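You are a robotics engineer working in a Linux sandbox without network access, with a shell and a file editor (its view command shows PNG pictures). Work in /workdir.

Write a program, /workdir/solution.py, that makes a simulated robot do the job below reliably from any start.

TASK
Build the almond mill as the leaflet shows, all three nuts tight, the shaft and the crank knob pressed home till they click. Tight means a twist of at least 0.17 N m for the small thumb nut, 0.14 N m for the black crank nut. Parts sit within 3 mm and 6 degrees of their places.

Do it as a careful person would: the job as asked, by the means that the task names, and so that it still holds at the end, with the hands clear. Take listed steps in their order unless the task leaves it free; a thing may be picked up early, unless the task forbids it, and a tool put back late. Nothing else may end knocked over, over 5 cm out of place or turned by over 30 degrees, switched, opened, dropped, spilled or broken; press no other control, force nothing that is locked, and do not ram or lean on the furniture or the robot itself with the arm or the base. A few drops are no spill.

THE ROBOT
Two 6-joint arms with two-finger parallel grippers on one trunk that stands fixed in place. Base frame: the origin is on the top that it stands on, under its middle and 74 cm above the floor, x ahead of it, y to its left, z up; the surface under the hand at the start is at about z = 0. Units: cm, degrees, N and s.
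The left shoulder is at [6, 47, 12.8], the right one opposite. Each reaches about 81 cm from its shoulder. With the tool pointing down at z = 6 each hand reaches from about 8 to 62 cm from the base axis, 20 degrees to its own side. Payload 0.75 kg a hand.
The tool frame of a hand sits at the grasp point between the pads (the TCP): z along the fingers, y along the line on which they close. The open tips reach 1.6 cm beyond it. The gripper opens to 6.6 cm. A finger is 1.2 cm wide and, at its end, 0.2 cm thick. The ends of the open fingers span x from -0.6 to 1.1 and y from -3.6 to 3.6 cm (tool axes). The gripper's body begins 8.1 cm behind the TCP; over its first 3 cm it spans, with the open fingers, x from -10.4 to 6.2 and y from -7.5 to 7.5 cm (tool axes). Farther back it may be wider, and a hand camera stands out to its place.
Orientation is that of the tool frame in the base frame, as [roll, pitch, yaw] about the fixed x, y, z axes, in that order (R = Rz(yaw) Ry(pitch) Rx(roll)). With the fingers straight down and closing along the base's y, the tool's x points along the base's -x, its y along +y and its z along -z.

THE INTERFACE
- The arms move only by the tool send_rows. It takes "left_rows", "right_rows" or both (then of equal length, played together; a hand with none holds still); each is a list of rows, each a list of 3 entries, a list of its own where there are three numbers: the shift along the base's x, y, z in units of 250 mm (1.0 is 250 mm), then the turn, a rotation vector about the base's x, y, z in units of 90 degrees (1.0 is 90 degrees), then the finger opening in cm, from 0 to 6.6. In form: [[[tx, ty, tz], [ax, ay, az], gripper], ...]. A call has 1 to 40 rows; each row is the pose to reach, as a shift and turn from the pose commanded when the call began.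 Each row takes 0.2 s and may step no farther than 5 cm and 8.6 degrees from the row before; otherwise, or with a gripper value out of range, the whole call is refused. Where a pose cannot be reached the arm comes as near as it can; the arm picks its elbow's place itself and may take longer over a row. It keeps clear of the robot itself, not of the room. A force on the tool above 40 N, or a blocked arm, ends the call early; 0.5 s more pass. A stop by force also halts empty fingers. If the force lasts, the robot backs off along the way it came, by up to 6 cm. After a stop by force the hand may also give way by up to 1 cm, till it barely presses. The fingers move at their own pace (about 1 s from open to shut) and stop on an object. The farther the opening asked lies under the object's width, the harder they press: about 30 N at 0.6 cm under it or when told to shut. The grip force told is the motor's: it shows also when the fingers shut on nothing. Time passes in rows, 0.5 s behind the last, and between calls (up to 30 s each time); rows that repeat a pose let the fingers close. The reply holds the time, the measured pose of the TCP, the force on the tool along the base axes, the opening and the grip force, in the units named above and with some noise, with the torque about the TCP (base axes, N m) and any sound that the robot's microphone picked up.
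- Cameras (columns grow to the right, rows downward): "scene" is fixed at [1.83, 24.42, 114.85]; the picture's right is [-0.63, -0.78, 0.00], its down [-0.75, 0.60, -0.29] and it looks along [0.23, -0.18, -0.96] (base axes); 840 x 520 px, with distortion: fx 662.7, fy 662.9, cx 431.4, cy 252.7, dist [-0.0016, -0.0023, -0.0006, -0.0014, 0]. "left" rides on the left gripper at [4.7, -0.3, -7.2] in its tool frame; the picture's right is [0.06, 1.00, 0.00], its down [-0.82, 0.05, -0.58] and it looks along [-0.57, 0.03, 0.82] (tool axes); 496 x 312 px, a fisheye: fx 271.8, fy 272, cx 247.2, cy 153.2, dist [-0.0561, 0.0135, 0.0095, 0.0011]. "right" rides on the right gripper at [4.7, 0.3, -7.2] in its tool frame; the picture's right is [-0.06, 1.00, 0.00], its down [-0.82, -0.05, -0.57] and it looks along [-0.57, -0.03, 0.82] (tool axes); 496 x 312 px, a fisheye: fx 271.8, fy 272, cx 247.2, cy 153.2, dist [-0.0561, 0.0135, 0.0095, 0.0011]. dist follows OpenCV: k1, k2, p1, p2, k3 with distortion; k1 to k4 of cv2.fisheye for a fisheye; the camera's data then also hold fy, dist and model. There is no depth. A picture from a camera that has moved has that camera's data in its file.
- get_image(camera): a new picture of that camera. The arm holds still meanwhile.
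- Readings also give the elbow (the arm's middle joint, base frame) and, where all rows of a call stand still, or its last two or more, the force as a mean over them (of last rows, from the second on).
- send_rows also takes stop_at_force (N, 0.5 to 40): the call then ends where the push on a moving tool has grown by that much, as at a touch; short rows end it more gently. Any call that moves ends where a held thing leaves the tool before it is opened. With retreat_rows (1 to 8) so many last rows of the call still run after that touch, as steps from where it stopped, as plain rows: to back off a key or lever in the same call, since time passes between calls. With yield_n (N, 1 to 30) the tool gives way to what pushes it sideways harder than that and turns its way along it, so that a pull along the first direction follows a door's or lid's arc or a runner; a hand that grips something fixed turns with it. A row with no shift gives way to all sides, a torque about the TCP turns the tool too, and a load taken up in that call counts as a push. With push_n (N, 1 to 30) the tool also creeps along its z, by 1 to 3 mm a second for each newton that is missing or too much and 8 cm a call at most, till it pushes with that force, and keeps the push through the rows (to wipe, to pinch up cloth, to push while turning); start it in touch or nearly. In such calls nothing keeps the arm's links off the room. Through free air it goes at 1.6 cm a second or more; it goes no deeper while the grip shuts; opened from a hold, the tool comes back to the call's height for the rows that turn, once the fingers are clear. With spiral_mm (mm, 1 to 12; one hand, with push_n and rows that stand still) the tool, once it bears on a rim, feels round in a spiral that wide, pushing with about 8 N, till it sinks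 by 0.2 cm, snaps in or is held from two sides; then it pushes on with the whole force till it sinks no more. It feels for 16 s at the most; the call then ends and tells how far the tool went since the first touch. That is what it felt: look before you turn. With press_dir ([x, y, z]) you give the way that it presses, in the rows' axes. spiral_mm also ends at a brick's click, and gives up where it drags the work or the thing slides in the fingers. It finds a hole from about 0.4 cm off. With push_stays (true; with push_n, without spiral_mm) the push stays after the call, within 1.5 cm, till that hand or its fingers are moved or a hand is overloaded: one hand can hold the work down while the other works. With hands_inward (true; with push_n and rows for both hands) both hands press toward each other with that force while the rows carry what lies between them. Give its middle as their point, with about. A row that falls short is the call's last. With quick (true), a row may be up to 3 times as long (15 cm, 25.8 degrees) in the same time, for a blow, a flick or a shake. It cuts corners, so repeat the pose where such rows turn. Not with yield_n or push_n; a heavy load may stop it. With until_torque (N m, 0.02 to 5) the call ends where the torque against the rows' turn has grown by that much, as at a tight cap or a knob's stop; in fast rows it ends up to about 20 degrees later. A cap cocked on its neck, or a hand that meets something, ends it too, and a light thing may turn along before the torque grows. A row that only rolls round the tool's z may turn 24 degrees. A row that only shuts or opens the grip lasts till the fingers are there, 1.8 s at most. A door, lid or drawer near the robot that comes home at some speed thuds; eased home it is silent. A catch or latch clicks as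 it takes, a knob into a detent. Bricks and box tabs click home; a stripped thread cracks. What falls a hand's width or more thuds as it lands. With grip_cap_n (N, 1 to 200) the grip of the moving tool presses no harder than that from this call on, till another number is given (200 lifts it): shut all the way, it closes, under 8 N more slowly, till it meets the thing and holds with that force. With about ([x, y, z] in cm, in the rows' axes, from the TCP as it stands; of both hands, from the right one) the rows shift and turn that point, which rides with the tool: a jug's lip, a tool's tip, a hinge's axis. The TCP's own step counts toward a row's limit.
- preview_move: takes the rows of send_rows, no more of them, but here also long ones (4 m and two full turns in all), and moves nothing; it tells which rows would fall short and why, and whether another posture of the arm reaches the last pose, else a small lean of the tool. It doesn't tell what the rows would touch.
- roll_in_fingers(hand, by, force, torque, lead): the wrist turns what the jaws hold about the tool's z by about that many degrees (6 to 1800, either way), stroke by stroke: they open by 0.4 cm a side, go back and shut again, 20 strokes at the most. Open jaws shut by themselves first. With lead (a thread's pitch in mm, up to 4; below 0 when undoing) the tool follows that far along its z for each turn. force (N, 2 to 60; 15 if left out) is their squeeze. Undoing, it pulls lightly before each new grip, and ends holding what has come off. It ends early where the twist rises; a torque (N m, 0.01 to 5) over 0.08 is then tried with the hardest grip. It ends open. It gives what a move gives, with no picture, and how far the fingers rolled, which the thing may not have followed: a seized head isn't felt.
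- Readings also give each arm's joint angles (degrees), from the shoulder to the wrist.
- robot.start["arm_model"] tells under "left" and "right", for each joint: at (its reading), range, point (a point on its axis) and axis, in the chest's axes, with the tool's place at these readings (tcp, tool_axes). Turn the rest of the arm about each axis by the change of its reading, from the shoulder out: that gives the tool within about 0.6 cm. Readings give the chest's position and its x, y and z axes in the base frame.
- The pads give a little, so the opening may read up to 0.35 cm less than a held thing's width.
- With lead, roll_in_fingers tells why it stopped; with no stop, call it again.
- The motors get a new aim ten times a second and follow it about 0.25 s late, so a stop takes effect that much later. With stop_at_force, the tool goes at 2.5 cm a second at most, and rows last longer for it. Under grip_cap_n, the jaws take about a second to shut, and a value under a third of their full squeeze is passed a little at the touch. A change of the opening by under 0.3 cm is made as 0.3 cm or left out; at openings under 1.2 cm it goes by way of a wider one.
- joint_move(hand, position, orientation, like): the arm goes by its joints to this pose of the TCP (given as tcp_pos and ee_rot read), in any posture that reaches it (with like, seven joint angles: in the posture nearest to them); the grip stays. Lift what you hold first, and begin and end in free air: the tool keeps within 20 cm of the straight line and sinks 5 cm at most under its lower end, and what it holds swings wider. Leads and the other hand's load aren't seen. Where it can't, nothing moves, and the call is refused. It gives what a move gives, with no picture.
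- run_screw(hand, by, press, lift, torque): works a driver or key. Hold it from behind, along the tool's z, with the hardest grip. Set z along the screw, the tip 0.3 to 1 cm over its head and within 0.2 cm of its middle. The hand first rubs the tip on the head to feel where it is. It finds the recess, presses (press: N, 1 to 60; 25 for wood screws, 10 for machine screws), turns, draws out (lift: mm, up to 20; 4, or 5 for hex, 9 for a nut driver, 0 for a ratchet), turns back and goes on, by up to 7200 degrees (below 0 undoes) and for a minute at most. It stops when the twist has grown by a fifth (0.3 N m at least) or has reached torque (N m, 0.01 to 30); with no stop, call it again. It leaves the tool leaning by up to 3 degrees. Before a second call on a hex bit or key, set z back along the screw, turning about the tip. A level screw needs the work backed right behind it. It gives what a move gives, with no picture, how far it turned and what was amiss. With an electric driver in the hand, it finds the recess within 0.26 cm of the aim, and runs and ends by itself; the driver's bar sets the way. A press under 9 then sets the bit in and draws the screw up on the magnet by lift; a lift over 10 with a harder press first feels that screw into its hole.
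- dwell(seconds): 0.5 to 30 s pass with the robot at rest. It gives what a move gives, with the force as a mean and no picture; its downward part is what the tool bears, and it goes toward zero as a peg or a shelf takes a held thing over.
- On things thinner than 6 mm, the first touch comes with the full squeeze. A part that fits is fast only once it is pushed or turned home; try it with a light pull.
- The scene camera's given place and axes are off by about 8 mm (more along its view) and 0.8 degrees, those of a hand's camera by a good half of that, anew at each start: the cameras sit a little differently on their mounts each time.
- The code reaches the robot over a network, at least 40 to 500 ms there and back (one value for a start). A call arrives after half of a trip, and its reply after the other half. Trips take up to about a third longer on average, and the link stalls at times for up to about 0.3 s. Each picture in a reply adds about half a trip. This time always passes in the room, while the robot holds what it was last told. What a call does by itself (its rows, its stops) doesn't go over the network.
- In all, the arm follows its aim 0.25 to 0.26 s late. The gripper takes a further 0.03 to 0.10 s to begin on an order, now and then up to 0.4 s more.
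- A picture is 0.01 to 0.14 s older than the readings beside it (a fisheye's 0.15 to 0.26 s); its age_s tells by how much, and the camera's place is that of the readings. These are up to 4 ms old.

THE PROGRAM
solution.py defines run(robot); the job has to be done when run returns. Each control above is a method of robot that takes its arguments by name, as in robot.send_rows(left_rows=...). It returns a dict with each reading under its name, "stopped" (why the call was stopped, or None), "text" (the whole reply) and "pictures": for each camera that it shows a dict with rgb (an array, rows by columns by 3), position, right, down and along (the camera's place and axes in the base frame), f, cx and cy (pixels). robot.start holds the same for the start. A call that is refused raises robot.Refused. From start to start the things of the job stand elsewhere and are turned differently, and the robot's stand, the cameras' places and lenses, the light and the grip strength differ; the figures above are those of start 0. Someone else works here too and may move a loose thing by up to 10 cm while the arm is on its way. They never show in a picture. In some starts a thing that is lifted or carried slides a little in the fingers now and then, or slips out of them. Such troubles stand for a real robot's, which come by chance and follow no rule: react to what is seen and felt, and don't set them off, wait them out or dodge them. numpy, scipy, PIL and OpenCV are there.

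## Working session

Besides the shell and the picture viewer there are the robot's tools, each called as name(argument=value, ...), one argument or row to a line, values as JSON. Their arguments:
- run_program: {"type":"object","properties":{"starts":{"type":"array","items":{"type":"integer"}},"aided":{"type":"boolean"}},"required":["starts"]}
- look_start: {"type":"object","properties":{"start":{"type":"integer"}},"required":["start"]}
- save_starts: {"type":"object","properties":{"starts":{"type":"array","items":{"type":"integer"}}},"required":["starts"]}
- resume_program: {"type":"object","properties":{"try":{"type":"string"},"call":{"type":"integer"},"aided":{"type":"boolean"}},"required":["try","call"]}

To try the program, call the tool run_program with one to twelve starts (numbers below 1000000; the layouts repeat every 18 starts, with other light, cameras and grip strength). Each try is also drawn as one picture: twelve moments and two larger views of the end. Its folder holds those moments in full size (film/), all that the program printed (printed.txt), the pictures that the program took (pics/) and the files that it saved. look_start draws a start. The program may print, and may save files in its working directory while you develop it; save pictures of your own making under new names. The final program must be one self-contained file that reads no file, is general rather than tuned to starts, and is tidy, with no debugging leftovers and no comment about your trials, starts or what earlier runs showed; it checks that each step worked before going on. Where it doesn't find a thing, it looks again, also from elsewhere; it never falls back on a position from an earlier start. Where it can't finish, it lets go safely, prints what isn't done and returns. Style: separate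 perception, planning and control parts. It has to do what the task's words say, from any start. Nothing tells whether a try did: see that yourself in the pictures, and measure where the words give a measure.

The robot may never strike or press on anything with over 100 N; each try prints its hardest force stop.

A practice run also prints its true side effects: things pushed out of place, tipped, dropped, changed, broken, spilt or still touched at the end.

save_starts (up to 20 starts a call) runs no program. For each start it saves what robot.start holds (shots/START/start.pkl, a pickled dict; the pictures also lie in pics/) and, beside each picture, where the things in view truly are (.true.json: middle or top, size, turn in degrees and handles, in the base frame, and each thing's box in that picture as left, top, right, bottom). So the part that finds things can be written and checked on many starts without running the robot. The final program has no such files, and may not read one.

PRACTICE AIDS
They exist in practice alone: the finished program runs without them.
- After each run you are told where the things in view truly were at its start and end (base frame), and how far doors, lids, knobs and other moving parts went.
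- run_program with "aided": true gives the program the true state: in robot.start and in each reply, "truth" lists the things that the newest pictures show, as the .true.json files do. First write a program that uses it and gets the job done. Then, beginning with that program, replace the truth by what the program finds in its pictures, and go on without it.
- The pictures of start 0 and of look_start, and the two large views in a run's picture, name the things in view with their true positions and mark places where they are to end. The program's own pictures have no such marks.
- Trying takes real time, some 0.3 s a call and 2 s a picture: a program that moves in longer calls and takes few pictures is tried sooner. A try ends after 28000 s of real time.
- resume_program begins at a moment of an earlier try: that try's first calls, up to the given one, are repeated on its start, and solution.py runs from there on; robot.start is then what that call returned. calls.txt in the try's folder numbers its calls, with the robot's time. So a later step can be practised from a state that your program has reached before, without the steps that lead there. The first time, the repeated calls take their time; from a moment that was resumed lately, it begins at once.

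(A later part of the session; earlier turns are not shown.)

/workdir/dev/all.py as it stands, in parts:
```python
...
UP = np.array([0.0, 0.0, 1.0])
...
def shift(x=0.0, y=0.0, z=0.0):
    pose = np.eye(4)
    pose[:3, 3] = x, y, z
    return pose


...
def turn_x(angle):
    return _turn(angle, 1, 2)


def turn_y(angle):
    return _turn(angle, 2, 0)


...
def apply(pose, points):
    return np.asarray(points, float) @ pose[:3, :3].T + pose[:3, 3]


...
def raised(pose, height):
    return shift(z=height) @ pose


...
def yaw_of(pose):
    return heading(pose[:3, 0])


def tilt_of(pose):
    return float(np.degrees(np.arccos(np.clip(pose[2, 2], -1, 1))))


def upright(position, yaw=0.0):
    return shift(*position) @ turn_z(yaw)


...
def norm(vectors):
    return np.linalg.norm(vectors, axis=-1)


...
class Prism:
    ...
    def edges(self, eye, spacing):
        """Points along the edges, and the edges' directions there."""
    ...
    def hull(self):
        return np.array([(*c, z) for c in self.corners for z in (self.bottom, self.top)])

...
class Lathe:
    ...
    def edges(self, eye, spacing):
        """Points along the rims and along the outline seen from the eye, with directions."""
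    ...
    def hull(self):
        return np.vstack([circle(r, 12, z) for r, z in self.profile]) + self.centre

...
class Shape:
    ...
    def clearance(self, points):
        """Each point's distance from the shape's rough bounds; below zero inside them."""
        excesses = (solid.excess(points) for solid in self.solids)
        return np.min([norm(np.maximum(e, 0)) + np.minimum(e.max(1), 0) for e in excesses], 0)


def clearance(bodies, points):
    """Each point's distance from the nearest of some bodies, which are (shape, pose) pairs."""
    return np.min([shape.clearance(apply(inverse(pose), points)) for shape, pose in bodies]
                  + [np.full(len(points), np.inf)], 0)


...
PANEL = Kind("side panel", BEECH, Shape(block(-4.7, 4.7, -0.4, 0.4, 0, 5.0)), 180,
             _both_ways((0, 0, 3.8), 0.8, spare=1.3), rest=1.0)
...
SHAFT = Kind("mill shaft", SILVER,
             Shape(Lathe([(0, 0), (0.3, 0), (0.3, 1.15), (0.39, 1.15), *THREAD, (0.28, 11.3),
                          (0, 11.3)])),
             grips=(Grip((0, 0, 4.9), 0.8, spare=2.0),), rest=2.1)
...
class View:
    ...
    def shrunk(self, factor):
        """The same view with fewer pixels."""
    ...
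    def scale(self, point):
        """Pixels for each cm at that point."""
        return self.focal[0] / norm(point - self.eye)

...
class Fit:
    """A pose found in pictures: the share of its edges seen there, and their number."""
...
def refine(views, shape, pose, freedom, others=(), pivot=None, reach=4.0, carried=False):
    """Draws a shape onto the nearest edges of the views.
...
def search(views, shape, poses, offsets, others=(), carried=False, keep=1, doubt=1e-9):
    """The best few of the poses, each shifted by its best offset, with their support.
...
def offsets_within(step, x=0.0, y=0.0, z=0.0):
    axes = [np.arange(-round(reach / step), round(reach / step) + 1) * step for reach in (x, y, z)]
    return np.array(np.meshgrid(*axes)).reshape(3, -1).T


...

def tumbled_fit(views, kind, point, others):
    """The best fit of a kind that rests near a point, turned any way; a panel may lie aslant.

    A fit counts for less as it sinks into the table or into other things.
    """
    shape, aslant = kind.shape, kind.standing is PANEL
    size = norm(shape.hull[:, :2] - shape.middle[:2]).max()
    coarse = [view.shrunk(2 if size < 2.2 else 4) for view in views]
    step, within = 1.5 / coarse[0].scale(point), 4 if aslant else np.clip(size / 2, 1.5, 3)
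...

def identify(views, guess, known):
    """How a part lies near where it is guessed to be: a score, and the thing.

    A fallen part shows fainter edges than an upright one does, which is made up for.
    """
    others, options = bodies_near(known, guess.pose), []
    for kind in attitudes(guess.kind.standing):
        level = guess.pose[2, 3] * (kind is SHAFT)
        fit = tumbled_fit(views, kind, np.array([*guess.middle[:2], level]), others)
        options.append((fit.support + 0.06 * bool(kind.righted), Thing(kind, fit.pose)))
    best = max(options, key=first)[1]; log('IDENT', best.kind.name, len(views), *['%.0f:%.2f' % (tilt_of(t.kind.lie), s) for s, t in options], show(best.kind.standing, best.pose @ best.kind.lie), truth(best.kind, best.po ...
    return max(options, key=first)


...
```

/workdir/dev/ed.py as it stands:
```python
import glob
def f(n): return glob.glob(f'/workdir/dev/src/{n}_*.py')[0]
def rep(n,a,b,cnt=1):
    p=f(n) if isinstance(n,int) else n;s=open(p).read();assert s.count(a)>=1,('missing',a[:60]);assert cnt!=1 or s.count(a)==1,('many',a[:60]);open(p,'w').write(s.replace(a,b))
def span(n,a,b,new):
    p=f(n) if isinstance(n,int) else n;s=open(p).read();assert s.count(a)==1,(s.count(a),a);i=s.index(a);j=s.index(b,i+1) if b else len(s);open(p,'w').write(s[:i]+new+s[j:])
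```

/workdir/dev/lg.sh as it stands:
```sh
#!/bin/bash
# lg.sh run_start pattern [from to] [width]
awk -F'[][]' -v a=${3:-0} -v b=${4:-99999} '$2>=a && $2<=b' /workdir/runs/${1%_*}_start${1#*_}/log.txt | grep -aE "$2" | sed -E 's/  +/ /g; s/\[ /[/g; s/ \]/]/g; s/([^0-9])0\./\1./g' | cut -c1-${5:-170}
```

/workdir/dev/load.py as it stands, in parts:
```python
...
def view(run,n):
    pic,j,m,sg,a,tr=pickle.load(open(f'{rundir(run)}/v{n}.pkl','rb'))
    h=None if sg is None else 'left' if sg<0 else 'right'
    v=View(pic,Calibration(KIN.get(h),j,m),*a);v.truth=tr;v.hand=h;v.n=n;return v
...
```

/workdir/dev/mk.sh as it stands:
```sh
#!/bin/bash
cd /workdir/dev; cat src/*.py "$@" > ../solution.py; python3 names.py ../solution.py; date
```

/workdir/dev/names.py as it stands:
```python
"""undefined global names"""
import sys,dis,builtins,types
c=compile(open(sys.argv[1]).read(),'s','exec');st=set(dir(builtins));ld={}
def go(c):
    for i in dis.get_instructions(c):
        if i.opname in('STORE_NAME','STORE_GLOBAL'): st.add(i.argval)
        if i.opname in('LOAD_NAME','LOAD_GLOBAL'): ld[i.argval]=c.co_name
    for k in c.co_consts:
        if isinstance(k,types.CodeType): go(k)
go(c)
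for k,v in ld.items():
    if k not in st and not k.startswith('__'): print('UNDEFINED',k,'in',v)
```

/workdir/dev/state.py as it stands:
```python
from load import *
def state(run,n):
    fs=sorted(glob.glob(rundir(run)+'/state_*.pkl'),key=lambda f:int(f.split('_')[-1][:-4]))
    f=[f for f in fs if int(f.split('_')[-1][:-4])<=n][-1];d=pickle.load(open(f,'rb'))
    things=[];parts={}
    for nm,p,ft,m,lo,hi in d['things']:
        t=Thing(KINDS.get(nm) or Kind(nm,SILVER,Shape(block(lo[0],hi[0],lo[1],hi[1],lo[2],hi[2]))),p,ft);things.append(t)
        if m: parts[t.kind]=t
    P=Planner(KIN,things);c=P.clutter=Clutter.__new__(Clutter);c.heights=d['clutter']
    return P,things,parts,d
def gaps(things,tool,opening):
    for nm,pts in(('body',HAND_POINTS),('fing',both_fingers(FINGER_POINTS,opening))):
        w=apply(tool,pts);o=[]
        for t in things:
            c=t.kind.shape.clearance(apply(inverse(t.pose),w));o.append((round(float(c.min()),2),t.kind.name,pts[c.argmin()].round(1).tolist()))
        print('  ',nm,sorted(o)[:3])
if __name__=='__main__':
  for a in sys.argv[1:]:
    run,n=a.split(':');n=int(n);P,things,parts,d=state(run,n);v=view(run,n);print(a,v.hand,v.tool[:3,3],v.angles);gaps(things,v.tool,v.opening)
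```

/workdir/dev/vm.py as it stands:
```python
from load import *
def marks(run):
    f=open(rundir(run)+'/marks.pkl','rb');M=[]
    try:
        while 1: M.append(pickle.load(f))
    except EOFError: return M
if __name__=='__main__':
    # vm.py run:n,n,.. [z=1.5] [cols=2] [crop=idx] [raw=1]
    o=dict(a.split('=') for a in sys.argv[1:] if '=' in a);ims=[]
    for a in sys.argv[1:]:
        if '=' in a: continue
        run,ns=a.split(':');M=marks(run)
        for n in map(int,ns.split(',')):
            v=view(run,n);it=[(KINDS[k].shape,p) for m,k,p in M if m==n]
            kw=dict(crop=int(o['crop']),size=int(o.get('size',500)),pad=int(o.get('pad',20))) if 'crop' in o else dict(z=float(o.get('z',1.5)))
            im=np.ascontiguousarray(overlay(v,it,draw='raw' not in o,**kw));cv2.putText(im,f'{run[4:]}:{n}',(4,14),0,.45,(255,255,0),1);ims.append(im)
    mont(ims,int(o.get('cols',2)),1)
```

run_program(
  starts=[78,79,80,81,82,83,84,85],
  aided=true,
)

```text
start 78: the program ran to its end; ended at 2950 s after 1740 calls; force stops 0; side effects: none; picture: runs/040_start78/film.png
truly, at the start (base frame, cm): mill base middle [34.4, 7.6, 4.5], turned -90.0 degrees; side panel middle [40.6, 26.5, 2.9], turned -90.0 degrees; side panel middle [44.6, 26.5, 2.9], turned -90.0 degrees; side panel middle [48.6, 26.5, 2.9], turned -90.0 degrees; meal drawer middle [15.0, -0.6, 2.4], turned -93.0 degrees; green deck plate middle [45.1, 46.3, 1.1], turned -131.0 degrees; cone burr middle [46.1, 13.8, 1.1], turned -38.0 degrees; ring burr middle [20.3, 14.4, 1.1], turned -72.0 degrees; feed worm middle [45.4, 7.0, 1.1], turned -130.0 degrees; copper hopper middle [46.3, -23.3, 2.4], turned 165.0 degrees; black bridge middle [35.8, -8.7, 0.7], turned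 -131.0 degrees; brass bush middle [21.8, -13.1, 0.8], turned -169.0 degrees; mill crank middle [20.6, -18.6, 1.1], turned -10.0 degrees; copper spacer middle [48.6, -8.4, 0.4], turned -169.0 degrees; small thumb nut middle [9.8, 32.1, 0.8], turned -140.0 degrees; small thumb nut middle [17.2, 31.6, 0.8], turned -73.0 degrees
truly, at the end (base frame, cm): mill base middle [32.4, 10.2, 4.5], turned -89.0 degrees; side panel middle [32.5, 4.9, 4.1], turned 1.0 degrees; meal drawer middle [30.8, 10.1, 4.0], turned -88.0 degrees; green deck plate middle [32.4, 10.1, 7.7], turned 91.0 degrees; cone burr middle [32.5, 10.2, 9.3], turned -52.0 degrees; ring burr middle [32.4, 10.1, 8.7], turned -132.0 degrees; feed worm middle [32.5, 10.1, 11.4], turned -93.0 degrees; copper hopper middle [32.3, 10.1, 11.2], turned -89.0 degrees; black bridge middle [32.4, 10.1, 13.8], turned -89.0 degrees; brass bush middle [32.4, 10.1, 14.5], turned -140.0 degrees; mill crank middle [32.6, 6.8, 16.2], turned -87.0 degrees; copper spacer middle [32.5, 10.1, 16.8], turned -155.0 degrees; small thumb nut middle [38.1, 4.8, 8.3], turned -131.0 degrees; small thumb nut middle [26.8, 15.5, 8.3], turned 56.0 degrees; mill shaft middle [32.4, 10.1, 12.7], turned 161.0 degrees; black crank nut middle [32.4, 10.1, 18.0], turned -17.0 degrees

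start 79: the program ran to its end; ended at 2518 s after 1679 calls; force stops 0; side effects: none; picture: runs/040_start79/film.png
truly, at the start (base frame, cm): mill base middle [39.1, 8.2, 4.5], turned -102.0 degrees; side panel middle [40.6, 26.5, 2.9], turned -90.0 degrees; side panel middle [44.6, 26.5, 2.9], turned -90.0 degrees; side panel middle [48.6, 26.5, 2.9], turned -90.0 degrees; meal drawer middle [8.6, 28.2, 2.4], turned 85.0 degrees; green deck plate middle [33.3, 48.5, 1.1], turned 89.0 degrees; cone burr middle [42.9, -5.6, 1.1], turned 103.0 degrees; ring burr middle [22.7, -4.6, 1.1], turned -145.0 degrees; feed worm middle [34.2, -5.9, 1.1], turned -13.0 degrees; copper hopper middle [45.1, -14.0, 2.4], turned -90.0 degrees; black bridge middle [19.2, -17.3, 0.7], turned -52.0 degrees; brass bush middle [33.1, -17.5, 0.8], turned 35.0 degrees; mill crank middle [37.2, -26.9, 1.1], turned -143.0 degrees; copper spacer middle [46.9, -24.9, 0.4], turned -167.0 degrees; small thumb nut middle [33.5, 30.7, 0.8], turned 174.0 degrees; small thumb nut middle [20.0, 42.2, 0.8], turned 145.0 degrees
truly, at the end (base frame, cm): mill base middle [36.6, 11.0, 4.5], turned -103.0 degrees; side panel middle [35.4, 5.9, 4.1], turned -12.0 degrees; meal drawer middle [35.0, 11.3, 4.0], turned -103.0 degrees; green deck plate middle [36.6, 11.0, 7.7], turned 77.0 degrees; cone burr middle [36.6, 10.9, 9.3], turned 151.0 degrees; ring burr middle [36.6, 10.9, 8.7], turned -114.0 degrees; feed worm middle [36.6, 10.9, 11.4], turned 25.0 degrees; copper hopper middle [36.6, 10.8, 11.2], turned 13.0 degrees; black bridge middle [36.6, 11.0, 13.8], turned -103.0 degrees; brass bush middle [36.6, 11.0, 14.5], turned 80.0 degrees; mill crank middle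 [35.9, 7.7, 16.2], turned -102.0 degrees; copper spacer middle [36.6, 11.0, 16.8], turned -154.0 degrees; small thumb nut middle [40.8, 4.5, 8.3], turned 138.0 degrees; small thumb nut middle [32.4, 17.6, 8.3], turned 98.0 degrees; mill shaft middle [36.6, 11.0, 12.7], turned -150.0 degrees; black crank nut middle [36.6, 11.0, 18.0], turned -118.0 degrees

start 80: the program ran to its end; ended at 3102 s after 1871 calls; force stops 0; side effects: none; picture: runs/040_start80/film.png
truly, at the start (base frame, cm): mill base middle [32.0, 3.1, 4.5], turned -92.0 degrees; side panel middle [35.6, 21.5, 2.9], turned -90.0 degrees; side panel middle [39.6, 21.5, 2.9], turned -90.0 degrees; side panel middle [43.6, 21.5, 2.9], turned -90.0 degrees; meal drawer middle [15.9, 19.5, 2.4], turned -97.0 degrees; green deck plate middle [34.6, 41.8, 1.1], turned -172.0 degrees; cone burr middle [44.9, 6.7, 1.1], turned -140.0 degrees; ring burr middle [12.0, -10.1, 1.1], turned 151.0 degrees; feed worm middle [25.1, -7.9, 1.1], turned -100.0 degrees; copper hopper middle [34.2, -17.2, 2.4], turned -67.0 degrees; black bridge middle [21.5, -28.6, 0.7], turned -165.0 degrees; brass bush middle [18.5, -17.3, 0.8], turned -139.0 degrees; mill crank middle [10.3, -20.6, 1.1], turned 88.0 degrees; copper spacer middle [48.1, -26.2, 0.4], turned 167.0 degrees; small thumb nut middle [19.3, 27.7, 0.8], turned -68.0 degrees; small thumb nut middle [3.6, 34.2, 0.8], turned -8.0 degrees
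truly, at the end (base frame, cm): mill base middle [30.4, 6.3, 4.5], turned -93.0 degrees; side panel middle [30.2, 1.0, 4.1], turned -3.0 degrees; meal drawer middle [28.9, 6.4, 4.0], turned -93.0 degrees; green deck plate middle [30.4, 6.3, 7.7], turned 87.0 degrees; cone burr middle [30.4, 6.3, 9.3], turned -160.0 degrees; ring burr middle [30.4, 6.3, 8.7], turned 161.0 degrees; feed worm middle [30.4, 6.3, 11.4], turned -86.0 degrees; copper hopper middle [30.4, 6.2, 11.2], turned 37.0 degrees; black bridge middle [30.4, 6.2, 13.8], turned -93.0 degrees; brass bush middle [30.4, 6.3, 14.5], turned -118.0 degrees; mill crank middle [30.4, 2.9, 16.2], turned -92.0 degrees; small thumb nut middle [35.6, 0.5, 8.3], turned -3.0 degrees; small thumb nut middle [25.2, 12.2, 8.3], turned -127.0 degrees; mill shaft middle [30.5, 6.3, 12.7], turned -128.0 degrees; black crank nut middle [30.5, 6.3, 18.0], turned -136.0 degrees; crank knob middle [30.2, -0.7, 17.6], turned -29.0 degrees

start 81: the program ran to its end; ended at 2643 s after 1641 calls; force stops 0; side effects: none; picture: runs/040_start81/film.png
truly, at the start (base frame, cm): mill base middle [31.4, 6.5, 4.5], turned -87.0 degrees; side panel middle [35.6, 21.5, 2.9], turned -90.0 degrees; side panel middle [39.6, 21.5, 2.9], turned -90.0 degrees; side panel middle [43.6, 21.5, 2.9], turned -90.0 degrees; meal drawer middle [21.7, 24.2, 2.4], turned -79.0 degrees; green deck plate middle [36.7, 39.3, 1.1], turned -103.0 degrees; cone burr middle [53.9, -20.9, 1.1], turned -39.0 degrees; ring burr middle [18.2, -4.4, 1.1], turned 26.0 degrees; feed worm middle [2.0, -18.1, 1.1], turned -125.0 degrees; copper hopper middle [38.4, -22.1, 2.4], turned -77.0 degrees; black bridge middle [27.7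, -21.4, 0.7], turned -99.0 degrees; brass bush middle [19.2, -31.5, 0.8], turned -67.0 degrees; mill crank middle [11.4, -13.4, 1.1], turned -30.0 degrees; copper spacer middle [24.9, -9.4, 0.4], turned -72.0 degrees; small thumb nut middle [1.0, 30.9, 0.8], turned -101.0 degrees; small thumb nut middle [24.2, 38.7, 0.8], turned 69.0 degrees
truly, at the end (base frame, cm): mill base middle [31.4, 6.5, 4.5], turned -87.0 degrees; side panel middle [31.6, 1.2, 4.1], turned 3.0 degrees; meal drawer middle [29.9, 6.5, 4.0], turned -87.0 degrees; green deck plate middle [31.4, 6.5, 7.7], turned 93.0 degrees; cone burr middle [31.5, 6.4, 9.3], turned -52.0 degrees; ring burr middle [31.4, 6.4, 8.7], turned 47.0 degrees; feed worm middle [31.4, 6.4, 11.4], turned -136.0 degrees; copper hopper middle [31.4, 6.4, 11.2], turned 31.0 degrees; black bridge middle [31.5, 6.4, 13.8], turned -87.0 degrees; brass bush middle [31.5, 6.5, 14.5], turned -21.0 degrees; mill crank middle [31.6, 3.1, 16.2], turned -87.0 degrees; small thumb nut middle [25.6, 11.7, 8.3], turned -84.0 degrees; small thumb nut middle [37.2, 1.3, 8.3], turned 91.0 degrees; mill shaft middle [31.4, 6.5, 12.7], turned 133.0 degrees; black crank nut middle [31.4, 6.4, 18.0], turned 9.0 degrees; crank knob middle [31.8, -0.5, 17.6], turned 48.0 degrees

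start 82: the program ran to its end; ended at 504 s after 214 calls; force stops 0; side effects: none; picture: runs/040_start82/film.png
truly, at the start (base frame, cm): mill base middle [32.9, 10.9, 4.5], turned -83.0 degrees; side panel middle [40.6, 26.5, 2.9], turned -90.0 degrees; side panel middle [44.6, 26.5, 2.9], turned -90.0 degrees; side panel middle [48.6, 26.5, 2.9], turned -90.0 degrees; meal drawer middle [25.0, -4.1, 2.4], turned 88.0 degrees; green deck plate middle [41.0, 48.2, 1.1], turned 83.0 degrees; cone burr middle [13.0, 2.0, 1.1], turned -76.0 degrees; ring burr middle [46.9, 15.4, 1.1], turned 110.0 degrees; feed worm middle [47.1, -15.2, 1.1], turned -4.0 degrees; copper hopper middle [37.8, -19.9, 2.4], turned -115.0 degrees; black bridge middle [23.2, -22.9, 0.7], turned -136.0 degrees; brass bush middle [18.9, 15.3, 0.8], turned -161.0 degrees; mill crank middle [12.9, 8.0, 1.1], turned -12.0 degrees; copper spacer middle [7.4, -11.8, 0.4], turned -171.0 degrees; small thumb nut middle [25.3, 23.9, 0.8], turned -36.0 degrees; small thumb nut middle [22.2, 46.4, 0.8], turned -159.0 degrees
truly, at the end (base frame, cm): mill base middle [32.9, 10.9, 4.5], turned -83.0 degrees; side panel middle [38.2, 11.5, 4.1], turned -83.0 degrees; side panel middle [33.5, 5.6, 4.1], turned 7.0 degrees; side panel middle [50.7, 28.7, 1.6], turned -88.0 degrees; meal drawer middle [25.0, -4.1, 2.4], turned 88.0 degrees; green deck plate middle [41.0, 48.2, 1.1], turned 83.0 degrees; cone burr middle [13.0, 2.0, 1.1], turned -76.0 degrees; ring burr middle [46.9, 15.4, 1.1], turned 110.0 degrees; feed worm middle [47.1, -15.2, 1.1], turned -4.0 degrees; copper hopper middle [37.8, -19.9, 2.4], turned -115.0 degrees; black bridge middle [23.2, -22.9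, 0.7], turned -136.0 degrees; brass bush middle [18.9, 15.3, 0.8], turned -161.0 degrees; mill crank middle [12.9, 8.0, 1.1], turned -12.0 degrees; copper spacer middle [7.4, -11.8, 0.4], turned -171.0 degrees; small thumb nut middle [25.3, 23.9, 0.8], turned -36.0 degrees; small thumb nut middle [22.2, 46.4, 0.8], turned -159.0 degrees
Stopped: the side panel cannot be got at. Not done: side panel, meal drawer, green deck plate, small thumb nut, small thumb nut, mill shaft, cone burr, ring burr, feed worm, copper hopper, black bridge, brass bush, mill crank, copper spacer, black crank nut, crank knob.

start 83: the program ran to its end; ended at 2146 s after 1014 calls; force stops 0; side effects: none; picture: runs/040_start83/film.png
truly, at the start (base frame, cm): mill base middle [34.6, 10.0, 4.5], turned -90.0 degrees; side panel middle [40.6, 26.5, 2.9], turned -90.0 degrees; side panel middle [44.6, 26.5, 2.9], turned -90.0 degrees; side panel middle [48.6, 26.5, 2.9], turned -90.0 degrees; meal drawer middle [16.9, 16.1, 2.4], turned 70.0 degrees; green deck plate middle [56.3, 45.1, 1.1], turned -152.0 degrees; cone burr middle [15.1, -20.0, 1.1], turned 152.0 degrees; ring burr middle [57.1, -21.9, 1.1], turned -33.0 degrees; feed worm middle [25.9, -4.4, 1.1], turned -142.0 degrees; copper hopper middle [41.3, -19.7, 2.4], turned -97.0 degrees; black bridge middle [34.6, -7.4, 0.7], turned -97.0 degrees; brass bush middle [20.9, -2.6, 0.8], turned 3.0 degrees; mill crank middle [21.5, -11.1, 1.1], turned -33.0 degrees; copper spacer middle [25.0, -19.1, 0.4], turned 149.0 degrees; small thumb nut middle [39.9, 39.3, 0.8], turned -169.0 degrees; small thumb nut middle [34.3, 31.2, 0.8], turned 33.0 degrees
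truly, at the end (base frame, cm): mill base middle [34.6, 10.0, 4.5], turned -90.0 degrees; meal drawer middle [33.0, 10.0, 4.0], turned -90.0 degrees; green deck plate middle [34.6, 9.9, 7.7], turned 90.0 degrees; cone burr middle [15.1, -20.0, 1.1], turned 152.0 degrees; ring burr middle [57.1, -21.9, 1.1], turned -33.0 degrees; feed worm middle [25.9, -4.4, 1.1], turned -142.0 degrees; copper hopper middle [41.3, -19.7, 2.4], turned -97.0 degrees; black bridge middle [34.5, -7.4, 0.7], turned -100.0 degrees; brass bush middle [20.9, -2.6, 0.8], turned 3.0 degrees; mill crank middle [21.5, -11.1, 1.1], turned -33.0 degrees; copper spacer middle [25.0, -19.1, 0.4], turned 149.0 degrees; small thumb nut middle [29.1, 15.5, 8.3], turned 125.0 degrees; small thumb nut middle [40.1, 4.5, 8.3], turned -5.0 degrees; mill shaft middle [49.2, -9.3, 1.8], turned 54.0 degrees; black crank nut middle [12.5, 35.5, 0.8], turned -130.0 degrees; crank knob middle [47.4, 14.3, 1.8], turned -4.0 degrees
Stopped: the mill shaft cannot be found. Not done: mill shaft, cone burr, ring burr, feed worm, copper hopper, black bridge, brass bush, mill crank, copper spacer, black crank nut, crank knob.

start 84: the program ran to its end; ended at 3026 s after 1719 calls; force stops 0; side effects: none; picture: runs/040_start84/film.png
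truly, at the start (base frame, cm): mill base middle [41.5, 10.8, 4.5], turned 178.0 degrees; side panel middle [40.6, 26.5, 2.9], turned -90.0 degrees; side panel middle [44.6, 26.5, 2.9], turned -90.0 degrees; side panel middle [48.6, 26.5, 2.9], turned -90.0 degrees; meal drawer middle [24.5, 41.1, 2.4], turned -173.0 degrees; green deck plate middle [41.6, 44.8, 1.1], turned 49.0 degrees; cone burr middle [34.3, -14.5, 1.1], turned -148.0 degrees; ring burr middle [20.4, 8.4, 1.1], turned -179.0 degrees; feed worm middle [14.2, -1.6, 1.1], turned 18.0 degrees; copper hopper middle [44.9, -23.7, 2.4], turned -129.0 degrees; black bridge middle [11.9, -12.6, 0.7], turned 122.0 degrees; brass bush middle [28.2, -4.3, 0.8], turned -162.0 degrees; mill crank middle [27.0, -25.3, 1.1], turned -22.0 degrees; copper spacer middle [34.6, -9.1, 0.4], turned 158.0 degrees; small thumb nut middle [28.5, 27.4, 0.8], turned 61.0 degrees; small thumb nut middle [25.3, 15.6, 0.8], turned 123.0 degrees
truly, at the end (base frame, cm): mill base middle [38.6, 12.9, 4.5], turned 179.0 degrees; side panel middle [33.2, 13.1, 4.1], turned -91.0 degrees; meal drawer middle [38.7, 14.4, 4.0], turned 178.0 degrees; green deck plate middle [38.6, 12.9, 7.7], turned -1.0 degrees; cone burr middle [38.6, 13.0, 9.3], turned -98.0 degrees; ring burr middle [38.6, 13.0, 8.7], turned -150.0 degrees; feed worm middle [38.6, 12.9, 11.4], turned 47.0 degrees; copper hopper middle [38.6, 12.9, 11.2], turned 22.0 degrees; black bridge middle [38.6, 12.9, 13.8], turned 179.0 degrees; brass bush middle [38.7, 12.9, 14.5], turned -164.0 degrees; mill crank middle [35.3, 13.0, 16.2], turned 179.0 degrees; copper spacer middle [38.6, 12.9, 16.8], turned 179.0 degrees; small thumb nut middle [33.0, 7.5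, 8.3], turned 15.0 degrees; small thumb nut middle [44.2, 18.3, 8.3], turned 106.0 degrees; mill shaft middle [38.6, 12.9, 12.7], turned -179.0 degrees; black crank nut middle [38.6, 12.9, 18.0], turned 102.0 degrees

start 85: the program ran to its end; ended at 2773 s after 1636 calls; force stops 0; side effects: none; picture: runs/040_start85/film.png
truly, at the start (base frame, cm): mill base middle [37.8, 9.0, 4.5], turned -3.0 degrees; side panel middle [40.6, 26.5, 2.9], turned -90.0 degrees; side panel middle [44.6, 26.5, 2.9], turned -90.0 degrees; side panel middle [48.6, 26.5, 2.9], turned -90.0 degrees; meal drawer middle [9.2, 19.2, 2.4], turned 48.0 degrees; green deck plate middle [39.5, 47.7, 1.1], turned -7.0 degrees; cone burr middle [41.2, -17.3, 1.1], turned 21.0 degrees; ring burr middle [21.6, 16.6, 1.1], turned 78.0 degrees; feed worm middle [23.5, -2.9, 1.1], turned 119.0 degrees; copper hopper middle [34.4, -5.8, 2.4], turned -87.0 degrees; black bridge middle [50.3, -24.3, 0.7], turned -143.0 degrees; brass bush middle [26.3, 5.7, 0.8], turned -170.0 degrees; mill crank middle [11.3, -13.8, 1.1], turned 16.0 degrees; copper spacer middle [18.2, 7.9, 0.4], turned -102.0 degrees; small thumb nut middle [62.1, 35.1, 0.8], turned -102.0 degrees; small thumb nut middle [26.9, 30.4, 0.8], turned 125.0 degrees
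truly, at the end (base frame, cm): mill base middle [36.3, 12.3, 4.5], turned -6.0 degrees; side panel middle [31.1, 12.8, 4.1], turned -96.0 degrees; meal drawer middle [36.1, 10.7, 4.0], turned -7.0 degrees; green deck plate middle [36.4, 12.2, 7.7], turned -6.0 degrees; cone burr middle [36.3, 12.2, 9.3], turned 75.0 degrees; ring burr middle [36.3, 12.2, 8.7], turned 68.0 degrees; feed worm middle [36.3, 12.2, 11.4], turned 144.0 degrees; copper hopper middle [36.3, 12.1, 11.2], turned -10.0 degrees; black bridge middle [36.3, 12.2, 13.8], turned -6.0 degrees; brass bush middle [36.3, 12.2, 14.5], turned -82.0 degrees; mill crank middle [39.7, 11.8, 16.2], turned -7.0 degrees; small thumb nut middle [42.4, 17.1, 8.3], turned 105.0 degrees; small thumb nut middle [30.3, 7.4, 8.3], turned -24.0 degrees; mill shaft middle [36.4, 12.2, 12.7], turned -162.0 degrees; black crank nut middle [36.4, 12.2, 18.0], turned -154.0 degrees; crank knob middle [43.3, 11.4, 17.6], turned -23.0 degrees
```

```bash
cd /workdir/dev; cp -r src src_040; for r in ../runs/040*; do awk -v r=${r##*/} '/CHECKPOINT/{if(n)printf " n%d %s",n,t; n=0} /tighten aim/{n++; match($0,/Tz [-0-9.]+/); t=substr($0,RSTART+3,RLENGTH-3)} END{printf " %s |",substr(r,10)}' $r/log.txt; done; echo; for r in ../runs/040*; do echo ${r##*t} $(grep SETBACK $r/log.txt | grep -v dropped | sed -E 's/SETBACK (the )?//; s/was stopped: stopped in row [0-9]+ \([a-z ]+\)://; s/; the comm.*//' | cut -c1-60 | tr '\n' ';'); done; ./lg.sh 040_82 '^\[[0-9]+\] [A-Z=]' 130 214 175 | tail -22; ./lg.sh 040_83 'DROP|IDENT|=====' 560 1014 170 | head -20
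```

```text
 n10 0.39 n30 0.50 n15 0.38 78 | n4 0.40 n36 0.40 n7 0.38 79 | n12 0.41 n6 0.42 n5 0.36 80 | n18 0.38 n4 0.40 n5 0.42 81 | 82 | n8 0.41 n6 0.49 83 | n9 0.38 n6 0.37 n12 0.37 84 | n6 0.44 n16 0.37 n2 0.48 85 |
78 [619] left arm fell short of a pose;
79
80 [294] meal drawer is not where it should be;[654] left arm the held thing left the tool;[736] left arm fell short of a pose;
81
82 [156] side panel cannot be got at;[165] side panel cannot be got at;[174] side panel cannot be got at;[183] side panel cannot be got at;[192] side panel cannot be got at;[201] side panel cannot be got at;[210] side panel cannot be got at;
83 [676] something is in the hand's way;[737] mill shaft is not where it should be;[812] something is in the hand's way;
84 [147] side panel is not where it should be;[209] side panel is not where it should be;[995] copper hopper is not where it should be;
85 [305] left arm the held thing left the tool;[354] small thumb nut is not where it should be;
[156] IDENT side panel 3 0:.25 90:.44 90:.62 [50.42 28.89 1.44] yaw 91.9 tilt 118.5 ([50.7, 28.7, 1.6], -88.0, 117)
[156] ===== side panel att 90>90 left cost 45.9 tilt -45 spot [32. 28.]
[156] SETBACK the side panel cannot be got at
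[165] IDENT side panel 3 0:.32 90:.25 90:.56 [50.25 28.87 1.65] yaw 89.9 tilt 118.6 ([50.7, 28.7, 1.6], -88.0, 117)
[165] ===== side panel att 90>90 left cost 52.6 tilt 50 spot [32. 28.]
[165] SETBACK the side panel cannot be got at
[174] IDENT side panel 3 0:.32 90:.26 90:.61 [50.37 28.88 1.49] yaw 91.8 tilt 119.2 ([50.7, 28.7, 1.6], -88.0, 117)
[174] ===== side panel att 90>90 left cost 46.0 tilt -45 spot [32. 28.]
[174] SETBACK the side panel cannot be got at
[183] IDENT side panel 3 0:.32 90:.25 90:.62 [50.39 28.88 1.49] yaw 91.8 tilt 119.0 ([50.7, 28.7, 1.6], -88.0, 117)
[183] ===== side panel att 90>90 left cost 46.4 tilt -45 spot [32. 28.]
[183] SETBACK the side panel cannot be got at
[192] IDENT side panel 3 0:.27 90:.39 90:.61 [50.39 28.88 1.47] yaw 91.9 tilt 119.0 ([50.7, 28.7, 1.6], -88.0, 117)
[192] ===== side panel att 90>90 left cost 45.9 tilt -45 spot [32. 28.]
[192] SETBACK the side panel cannot be got at
[201] IDENT side panel 3 0:.26 90:.25 90:.61 [50.37 28.87 1.51] yaw 91.7 tilt 119.3 ([50.7, 28.7, 1.6], -88.0, 117)
[201] ===== side panel att 90>90 left cost 47.0 tilt -45 spot [32. 28.]
[201] SETBACK the side panel cannot be got at
[210] IDENT side panel 3 0:.25 90:.20 90:.62 [50.4 28.88 1.49] yaw 91.9 tilt 118.9 ([50.7, 28.7, 1.6], -88.0, 117)
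[210] ===== side panel att 90>90 left cost 46.0 tilt -45 spot [32. 28.]
[210] SETBACK the side panel cannot be got at
[213] GIVEUP the side panel cannot be got at
[624] ===== mill shaft att 0>0 left cost 5.5 tilt 33 spot False
[642] DROP mill shaft 3.4
[654] IDENT mill shaft 3 0:.15 90:-.14 [48.79 -5.14 6.18] yaw -.0 tilt .5 ([49.9, -8.9, 1.9], 175.0, 105)
[664] IDENT mill shaft 3 0:.18 90:.41 [35.58 -8.05 .34] yaw 82.6 tilt 90.0 ([49.9, -8.9, 1.9], 175.0, 105)
[664] ===== mill shaft att 90>0 left cost 7.9 tilt 40 spot False
[686] IDENT mill shaft 3 0:.16 90:.31 [35.54 -6.76 .39] yaw -98.1 tilt 90.1 ([49.9, -8.9, 1.9], 175.0, 105)
[696] IDENT mill shaft 3 0:.14 90:.36 [50.88 -8.69 .38] yaw -83.5 tilt 90.4 ([49.9, -8.9, 1.9], 175.0, 105)
[702] IDENT mill shaft 3 0:.14 90:.33 [50.8 -8.58 .47] yaw -83.0 tilt 89.3 ([49.9, -8.9, 1.9], 175.0, 105)
[725] IDENT mill shaft 3 0:.25 90:.38 [49.81 -9.26 .37] yaw -68.2 tilt 89.9 None
[725] ===== mill shaft att 90>90 right cost 5.4 tilt 7 spot [16. 6.]
[746] IDENT mill shaft 3 0:.20 90:.31 [50.52 -8.67 .5] yaw -79.6 tilt 90.9 None
[756] IDENT mill shaft 3 0:.13 90:.14 [29.87 -14.35 .38] yaw 168.4 tilt 90.0 None
[762] IDENT mill shaft 3 0:.12 90:.29 [49.23 -9.56 .47] yaw -60.2 tilt 89.6 None
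[774] IDENT mill shaft 3 0:.18 90:.27 [35.52 -6.82 .39] yaw 59.5 tilt 90.0 None
[789] IDENT mill shaft 3 0:.14 90:.18 [44.45 7.69 .39] yaw 68.9 tilt 90.1 None
[795] IDENT mill shaft 3 0:.12 90:.18 [24.11 .9 .4] yaw 113.6 tilt 90.0 ([49.2, -9.3, 1.8], 54.0, 105)
[806] IDENT mill shaft 3 0:.13 90:.39 [33.5 -7. .43] yaw 82.3 tilt 89.9 ([49.2, -9.3, 1.8], 54.0, 105)
[806] ===== mill shaft att 90>90 right cost 3.8 tilt 0 spot [16. 6.]
[821] IDENT mill shaft 3 0:.16 90:.42 [33.63 -7.63 .46] yaw -97.5 tilt 89.6 ([49.2, -9.3, 1.8], 54.0, 105)
[831] IDENT mill shaft 3 0:.20 90:.07 [25.3 -3.34 5.62] yaw -.0 tilt 1.4 ([49.2, -9.3, 1.8], 54.0, 105)
```

```bash
cd /workdir/dev; sed -n '/^def _fallen/,$p' src/17_parts.py; cat reid.py; ls ../runs/040_start82/state* ../runs/040_start83/state_07*
```

```text
def _fallen(righted, turn, *grips, period=360):
    """A part turned over on the table; the grips are given in the part's own axes."""
    part = righted.standing
    turned = Shape(*(Moved(solid, turn) for solid in part.shape.solids))
    lie, holds = shift(*-turned.middle[:2], -turned.low[2]) @ turn, ()
    for grip in grips:
        point = np.array(grip.point, float)
        for pose in (righted.lie, lie):
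            point += pose[2, :3] * max(0, LOWEST_SLANT_GRIP - apply(pose, point)[2])
        holds += _both_ways(tuple(apply(lie, point) - 0.2 * UP), grip.width,
                            heading((lie @ grip.tool(0))[:3, 1]) - 90)
    return Kind(part.name, part.look, Shape(*(Moved(solid, lie) for solid in part.shape.solids)),
                period, holds, lie=lie, righted=righted)


def _tumbled(kind, height, *leans):
    """A round part on its side, on its head, and leaning by some angles."""
    grip = Grip((0, 0, height), kind.grips[0].width)
    by_ends = Grip(tuple(kind.shape.middle), kind.shape.height, lean=90)
    on_side = _fallen(kind, turn_y(90), grip, by_ends)
    return [on_side, _fallen(on_side, turn_y(180), grip, period=0),
            *(_fallen(kind, turn_y(lean), grip) for lean in leans)]


def _fallen_kinds():
    """The ways in which parts that were dropped come to rest."""
    kinds = [*_tumbled(THUMB_NUT, 1.04, 43), *_tumbled(BUSH, 1.12, 54), *_tumbled(KNOB, 2.55),
             *_tumbled(CRANK_NUT, 1.02, 44), _tumbled(CONE, 1.65)[1]]
    kinds += [_tumbled(kind, kind.shape.middle[2])[0] for kind in (RING, WORM, SPACER)]
    kinds += [_fallen(SHAFT, turn_y(90), *(Grip((0, 0, height), 0.8) for height in (5.6, 3.4, 8.2)))]
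    top = Grip((0, 0, 1.65), 1.8)
    kinds += [_fallen(_fallen(CONE, turn_y(20), top), turn_y(108), top)]
    rims, neck = [Grip((0, y, 5.0), 0.35) for y in (-4.42, 4.42)], Grip((0, 0, 0.55), 5.4)
    kinds += [_fallen(HOPPER, turn_y(66), *rims),
              _fallen(_fallen(HOPPER, turn_y(90)), turn_y(180), neck, period=0)]
    kinds += [_fallen(CRANK, turn_x(angle), Grip((6.95, 0, 1.6), 0.7, 90)) for angle in (90, -90)]
    middle = Grip((0, 0, 0.9), 2.4)
    on_end = _fallen(BRIDGE, turn_y(90), middle)
    kinds += [on_end, _fallen(on_end, turn_y(180), middle, period=180)]
    on_end = _fallen(PANEL, turn_y(90), Grip((0, 0, 2.5), 0.8), period=180)
    return kinds + [on_end, _fallen(on_end, turn_x(90), Grip((0, 0, 2.5), 5.0, lean=90), period=180)]


# How high above the table the pads have to be when the hand is tilted far.
LOWEST_SLANT_GRIP = 0.92
FALLEN = _fallen_kinds()


def attitudes(kind):
    return [kind] + [fallen for fallen in FALLEN if fallen.standing is kind]


@dataclass(eq=False)
class Thing:
    """A thing on the table, where it was last seen."""

    kind: Kind
    pose: np.ndarray
    fitted: bool = False

    @property
    def body(self):
        return self.kind.shape, self.pose

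    @property
    def middle(self):
        return apply(self.pose, self.kind.shape.middle)


from state import *
import re
from multiprocessing import Pool
def cases(pat,kinds):
    for d in sorted(glob.glob('/workdir/runs/'+pat)):
        run=os.path.basename(d);vs=sorted(int(os.path.basename(f)[1:-4]) for f in glob.glob(d+'/v*.pkl'))
        for l in open(d+'/log.txt',errors='ignore'):
            m=re.match(r'\[(\d+)\] IDENT ([a-z ]+) (\d) .*?\[([-\d. ]+)\] yaw.*?(None|\(.*\))$',l)
            if m and re.search(kinds,m[2]):
                yield run,int(m[1]),m[2],[v for v in vs if v<=int(m[1])][-int(m[3]):],np.array(m[4].split(),float),eval(m[5])
def one(c):
    run,n,name,ns,p,T=c;k=KINDS[name];V=[view(run,i) for i in ns];_,things,_,_=state(run,n)
    same=[t for t in things if t.kind.standing is k and not t.fitted]
    if same: things.remove(min(same,key=lambda t:norm(t.middle-p)))
    F=[(tumbled_fit(V,a,np.array([*p[:2],.5*(a is SHAFT)]),bodies_near(things,shift(*p))),a) for a in attitudes(k)]
    ang=[int(np.degrees(np.arccos(unit(v.eye-p)[2]))) for v in V]
    return f"{run[9:]}:{n} {name.split()[-2][:5]}{name.split()[-1]} {V[0].hand[0]}{ang} T{T and (T[2] if norm(np.array(T[0])-p)<2 else 'far')} "+' '.join(f"{tilt_of(a.lie):.0f}:{f.support:.2f}({f.pose[2,3]:.2f})".replace('0.','.') for f,a in F)
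if __name__=='__main__':
    with Pool(2) as p: print('\n'.join(p.map(one,list(cases(sys.argv[1],sys.argv[2])),1)))
../runs/040_start82/state_00_45.pkl
../runs/040_start82/state_01_83.pkl
../runs/040_start82/state_02_127.pkl
../runs/040_start83/state_07_624.pkl
```

```bash
cd /workdir/dev; python3 reid.py '040*' 'shaft' > /tmp/old.txt; python3 - <<'E'
from ed import *
span(24,'def tumbled_fit(','def identify(','''def slants(kind):
    """The motions about its middle by which a part may be propped up on another thing."""
    if kind.standing is PANEL:
        return [turn_x(angle) for angle in range(-36, 49, 12)]
    if kind.righted is SHAFT:
        return [raised(turn_y(angle), abs(angle) / 10.5) for angle in range(-30, 31, 6)]
    return [shift()]


def tumbled_fit(views, kind, point, others):
    """The best fit of a kind that rests near a point, turned any way.

    A fit counts for less as it sinks into the table or into other things.
    """
    shape, perches = kind.shape, kind.standing is PANEL
    size = norm(shape.hull[:, :2] - shape.middle[:2]).max()
    coarse = [view.shrunk(2 if size < 2.2 else 4) for view in views]
    step, within = 1.5 / coarse[0].scale(point), 4 if perches else np.clip(size / 2, 1.5, 3)
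    middle = point + UP * (shape.middle[2] + perches)
    offsets = offsets_within(step, within, within, 1.4 * perches)
    if kind.standing is not SHAFT:
        offsets = offsets[clearance(others, middle + offsets) > 0.1]
    poses = [upright(middle, yaw) @ slant @ shift(*-shape.middle)
             for yaw in np.arange(0, kind.period or 1, np.degrees(1.5 * step / size))
             for slant in slants(kind) if len(offsets)]
    skin = shape.edges(1e3 * UP, 0.5)[0]
    bulk, best = np.vstack([skin, (skin + shape.middle) / 2]), Fit(shift(*point), 0.0, 0)
    for _, pose in search(coarse, shape, poses, offsets, others, keep=8):
        lift, lean = (1, 8) if perches or tilt_of(pose) > 1 else (0.03, 0.3)
        fit = refine(views, shape, pose, (1, 1, lift, lean, lean, 8 * bool(kind.period)), others,
                     shift(*shape.middle), reach=7)
        aligned, _ = search(views, shape, [fit.pose], np.zeros((1, 3)), others, doubt=40)[0]
        points = apply(fit.pose, bulk)
        sunk = point[2] - points[:, 2].min()
        fit.support = ((fit.support + aligned) / 2 - 0.6 * np.mean(clearance(others, points) < -0.1)
                       - 0.25 * max(0, sunk - 0.4 if perches else abs(sunk) - 0.08))
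        if fit.support > best.support and tilt_of(fit.pose) < 50:
            best = fit
    return best


''')
rep('reid.py','''({f.pose[2,3]:.2f})"''','''({f.pose[2,3]:.2f} t{tilt_of(f.pose):.0f} y{yaw_of(f.pose):.0f})"''')
E
time python3 reid.py '040*' 'shaft' > /tmp/new.txt; paste <(cut -d' ' -f1,6- /tmp/new.txt) <(awk '{print $NF}' /tmp/old.txt) | head -24; python3 reid.py '03[67]*' shaft | cut -d' ' -f1,6- | grep -v "Tfar\|TNone"
```

```text
79:830 TNone 0:.37(.59 t0 y0) 90:.01(1.02 t15 y-178)	90:.05(-.00)
79:840 TNone 0:.14(.59 t1 y0) 90:.15(1.01 t12 y160)	90:.09(.01)
83:654 Tfar 0:.19(.50 t1 y0) 90:.11(.92 t15 y115)	90:.19(.00)
83:664 Tfar 0:.28(.51 t1 y0) 90:.34(-.05 t0 y83)	90:.35(-.05)
83:686 Tfar 0:.22(.51 t0 y-0) 90:.21(-.01 t0 y76)	90:.21(-.01)
83:696 T105 0:.14(.47 t0 y0) 90:.40(1.60 t15 y-68)	90:.30(-.01)
83:702 T105 0:.13(.48 t0 y-0) 90:.37(1.65 t15 y-68)	90:.27(.07)
83:725 TNone 0:.36(.47 t1 y-0) 90:.44(1.70 t15 y-68)	90:.32(.04)
83:746 TNone 0:.27(.54 t2 y-0) 90:.39(1.55 t17 y118)	90:.27(.11)
83:756 TNone 0:.15(.50 t0 y-0) 90:.09(2.88 t29 y-159)	90:.09(.02)
83:762 TNone 0:.17(.53 t0 y-0) 90:.36(1.71 t17 y-62)	90:.24(.04)
83:774 TNone 0:.18(.49 t1 y-0) 90:.19(.00 t0 y-97)	90:.21(-.00)
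83:789 TNone 0:.15(.48 t1 y0) 90:.13(3.12 t33 y-103)	90:.10(-.00)
83:795 Tfar 0:.16(.58 t0 y-0) 90:.01(-.29 t2 y-92)	90:.10(-.00)
83:806 Tfar 0:.20(.49 t1 y-0) 90:.31(.04 t0 y-99)	90:.31(.04)
83:821 Tfar 0:.21(.54 t1 y0) 90:.33(.06 t0 y-101)	90:.34(.07)
83:831 Tfar 0:.19(.47 t1 y-0) 90:.08(-.00 t0 y138)	90:.08(-.00)
83:842 Tfar 0:.30(.51 t2 y0) 90:.20(2.88 t29 y-28)	90:.06(.02)
83:849 Tfar 0:.18(.50 t0 y-0) 90:.37(1.60 t14 y117)	90:.27(.10)
83:856 Tfar 0:.17(.47 t0 y0) 90:.12(1.37 t15 y-94)	90:.13(-.00)
83:867 Tfar 0:.19(.51 t0 y0) 90:.14(1.95 t21 y115)	90:.11(-.01)
83:883 Tfar 0:.16(.48 t1 y-0) 90:.12(2.88 t31 y-70)	90:.05(-.01)
83:889 Tfar 0:.14(.48 t0 y-0) 90:.12(.62 t6 y39)	90:.07(-.02)
83:895 Tfar 0:.14(.52 t0 y-0) 90:.13(2.41 t25 y38)	90:.11(-.00)
Still running in the background as job /tmp/bash_jobs.1000/fc3267c6614c (pid 13856).
real	4m3.781s
user	7m59.138s
sys	0m0.555s
```

```bash
tail -n +25 /tmp/bash_jobs.1000/fc3267c6614c/stdout; cd /workdir/dev; ./mk.sh harness.py
```

```text
61:376 T90 0:.18(.50 t1 y-0) 90:.10(2.80 t31 y8)
69:465 T90 0:.17(.51 t0 y-0) 90:.40(.27 t4 y70)
69:475 T90 0:.18(.54 t1 y0) 90:.39(.36 t5 y70)
69:504 T90 0:.16(.51 t1 y-0) 90:.35(.09 t0 y-110)
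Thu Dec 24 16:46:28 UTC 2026
```

```bash
cd /workdir/dev; python3 - <<'E'
from ed import *
rep(24,'''        sunk = point[2] - points[:, 2].min()
        fit.support = ((fit.support + aligned) / 2 - 0.6 * np.mean(clearance(others, points) < -0.1)
''','''        gaps, sunk = clearance(others, points), point[2] - points[:, 2].min()
        fit.support = ((fit.support + aligned) / 2 - 0.6 * np.mean(gaps < -0.1)
                       - 0.06 * (tilt_of(fit.pose) > 2 and gaps.min() > 0.6 and not perches)
''')
rep(24,'into the table or into other things.','into the table or other things, or leans on nothing.')
E
python3 reid.py '036*69' shaft | grep -v "Tfar\|TNone"; grep -h "IDENT mill shaft" ../runs/035*61/log.txt | cut -c1-150| head -3; python3 vm.py 035_start61:372,374,376 cols=3 z=1
```

```text
69:465 millshaft l[6, 45, 37] T90 0:.17(.51 t0 y-0) 90:.39(.10 t0 y70)
69:475 millshaft l[6, 40, 41] T90 0:.18(.54 t1 y0) 90:.38(.07 t0 y70)
69:504 millshaft l[8, 39, 41] T90 0:.16(.51 t1 y-0) 90:.35(.09 t0 y-110)grep: ../runs/035*61/log.txt: No such file or directory
Traceback (most recent call last):
  File "/workdir/dev/vm.py", line 12, in <module>
    run,ns=a.split(':');M=marks(run)
                          ~~~~~^^^^^
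  File "/workdir/dev/vm.py", line 3, in marks
    f=open(rundir(run)+'/marks.pkl','rb');M=[]
FileNotFoundError: [Errno 2] No such file or directory: '/workdir/runs/035_start61/marks.pkl'
```

View /workdir/v/a.png

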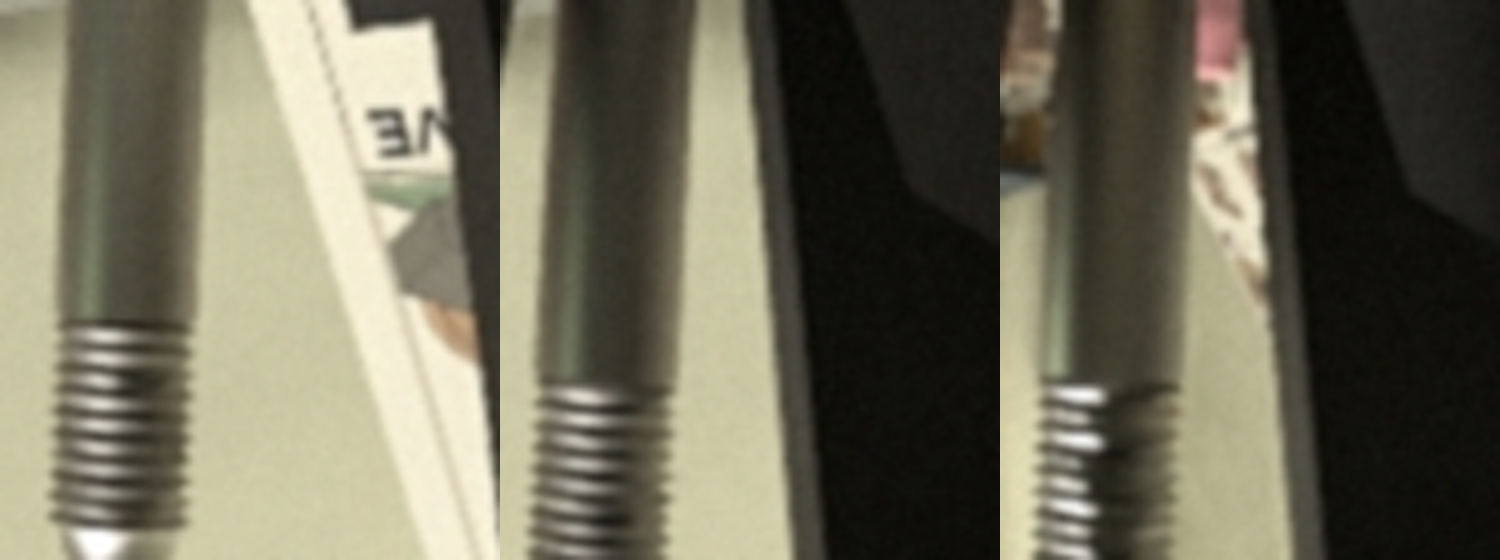

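```bash
cd /workdir/dev; grep -h "IDENT mill shaft" ../runs/036*61/log.txt | cut -c1-150| head -3; python3 reid.py '036*61' shaft; python3 vm.py 036_start61:372,374,376 cols=3 z=1
```

```text
[364] IDENT mill shaft 3 0:0.19 90:0.25 [48.91 -2.11  0.39] yaw 159.7 tilt 90.0 ([44.9, -3.9, 0.4], -12.0, 90)
[376] IDENT mill shaft 3 0:0.18 90:0.57 [44.93 -3.77  0.47] yaw -104.7 tilt 89.8 ([44.9, -3.9, 0.4], -12.0, 90)
61:364 millshaft r[32, 15, 31] Tfar 0:.16(.60 t0 y0) 90:.15(1.88 t22 y-153)
61:376 millshaft r[41, 39, 17] T90 0:.18(.50 t1 y-0) 90:.10(2.80 t31 y8)
```

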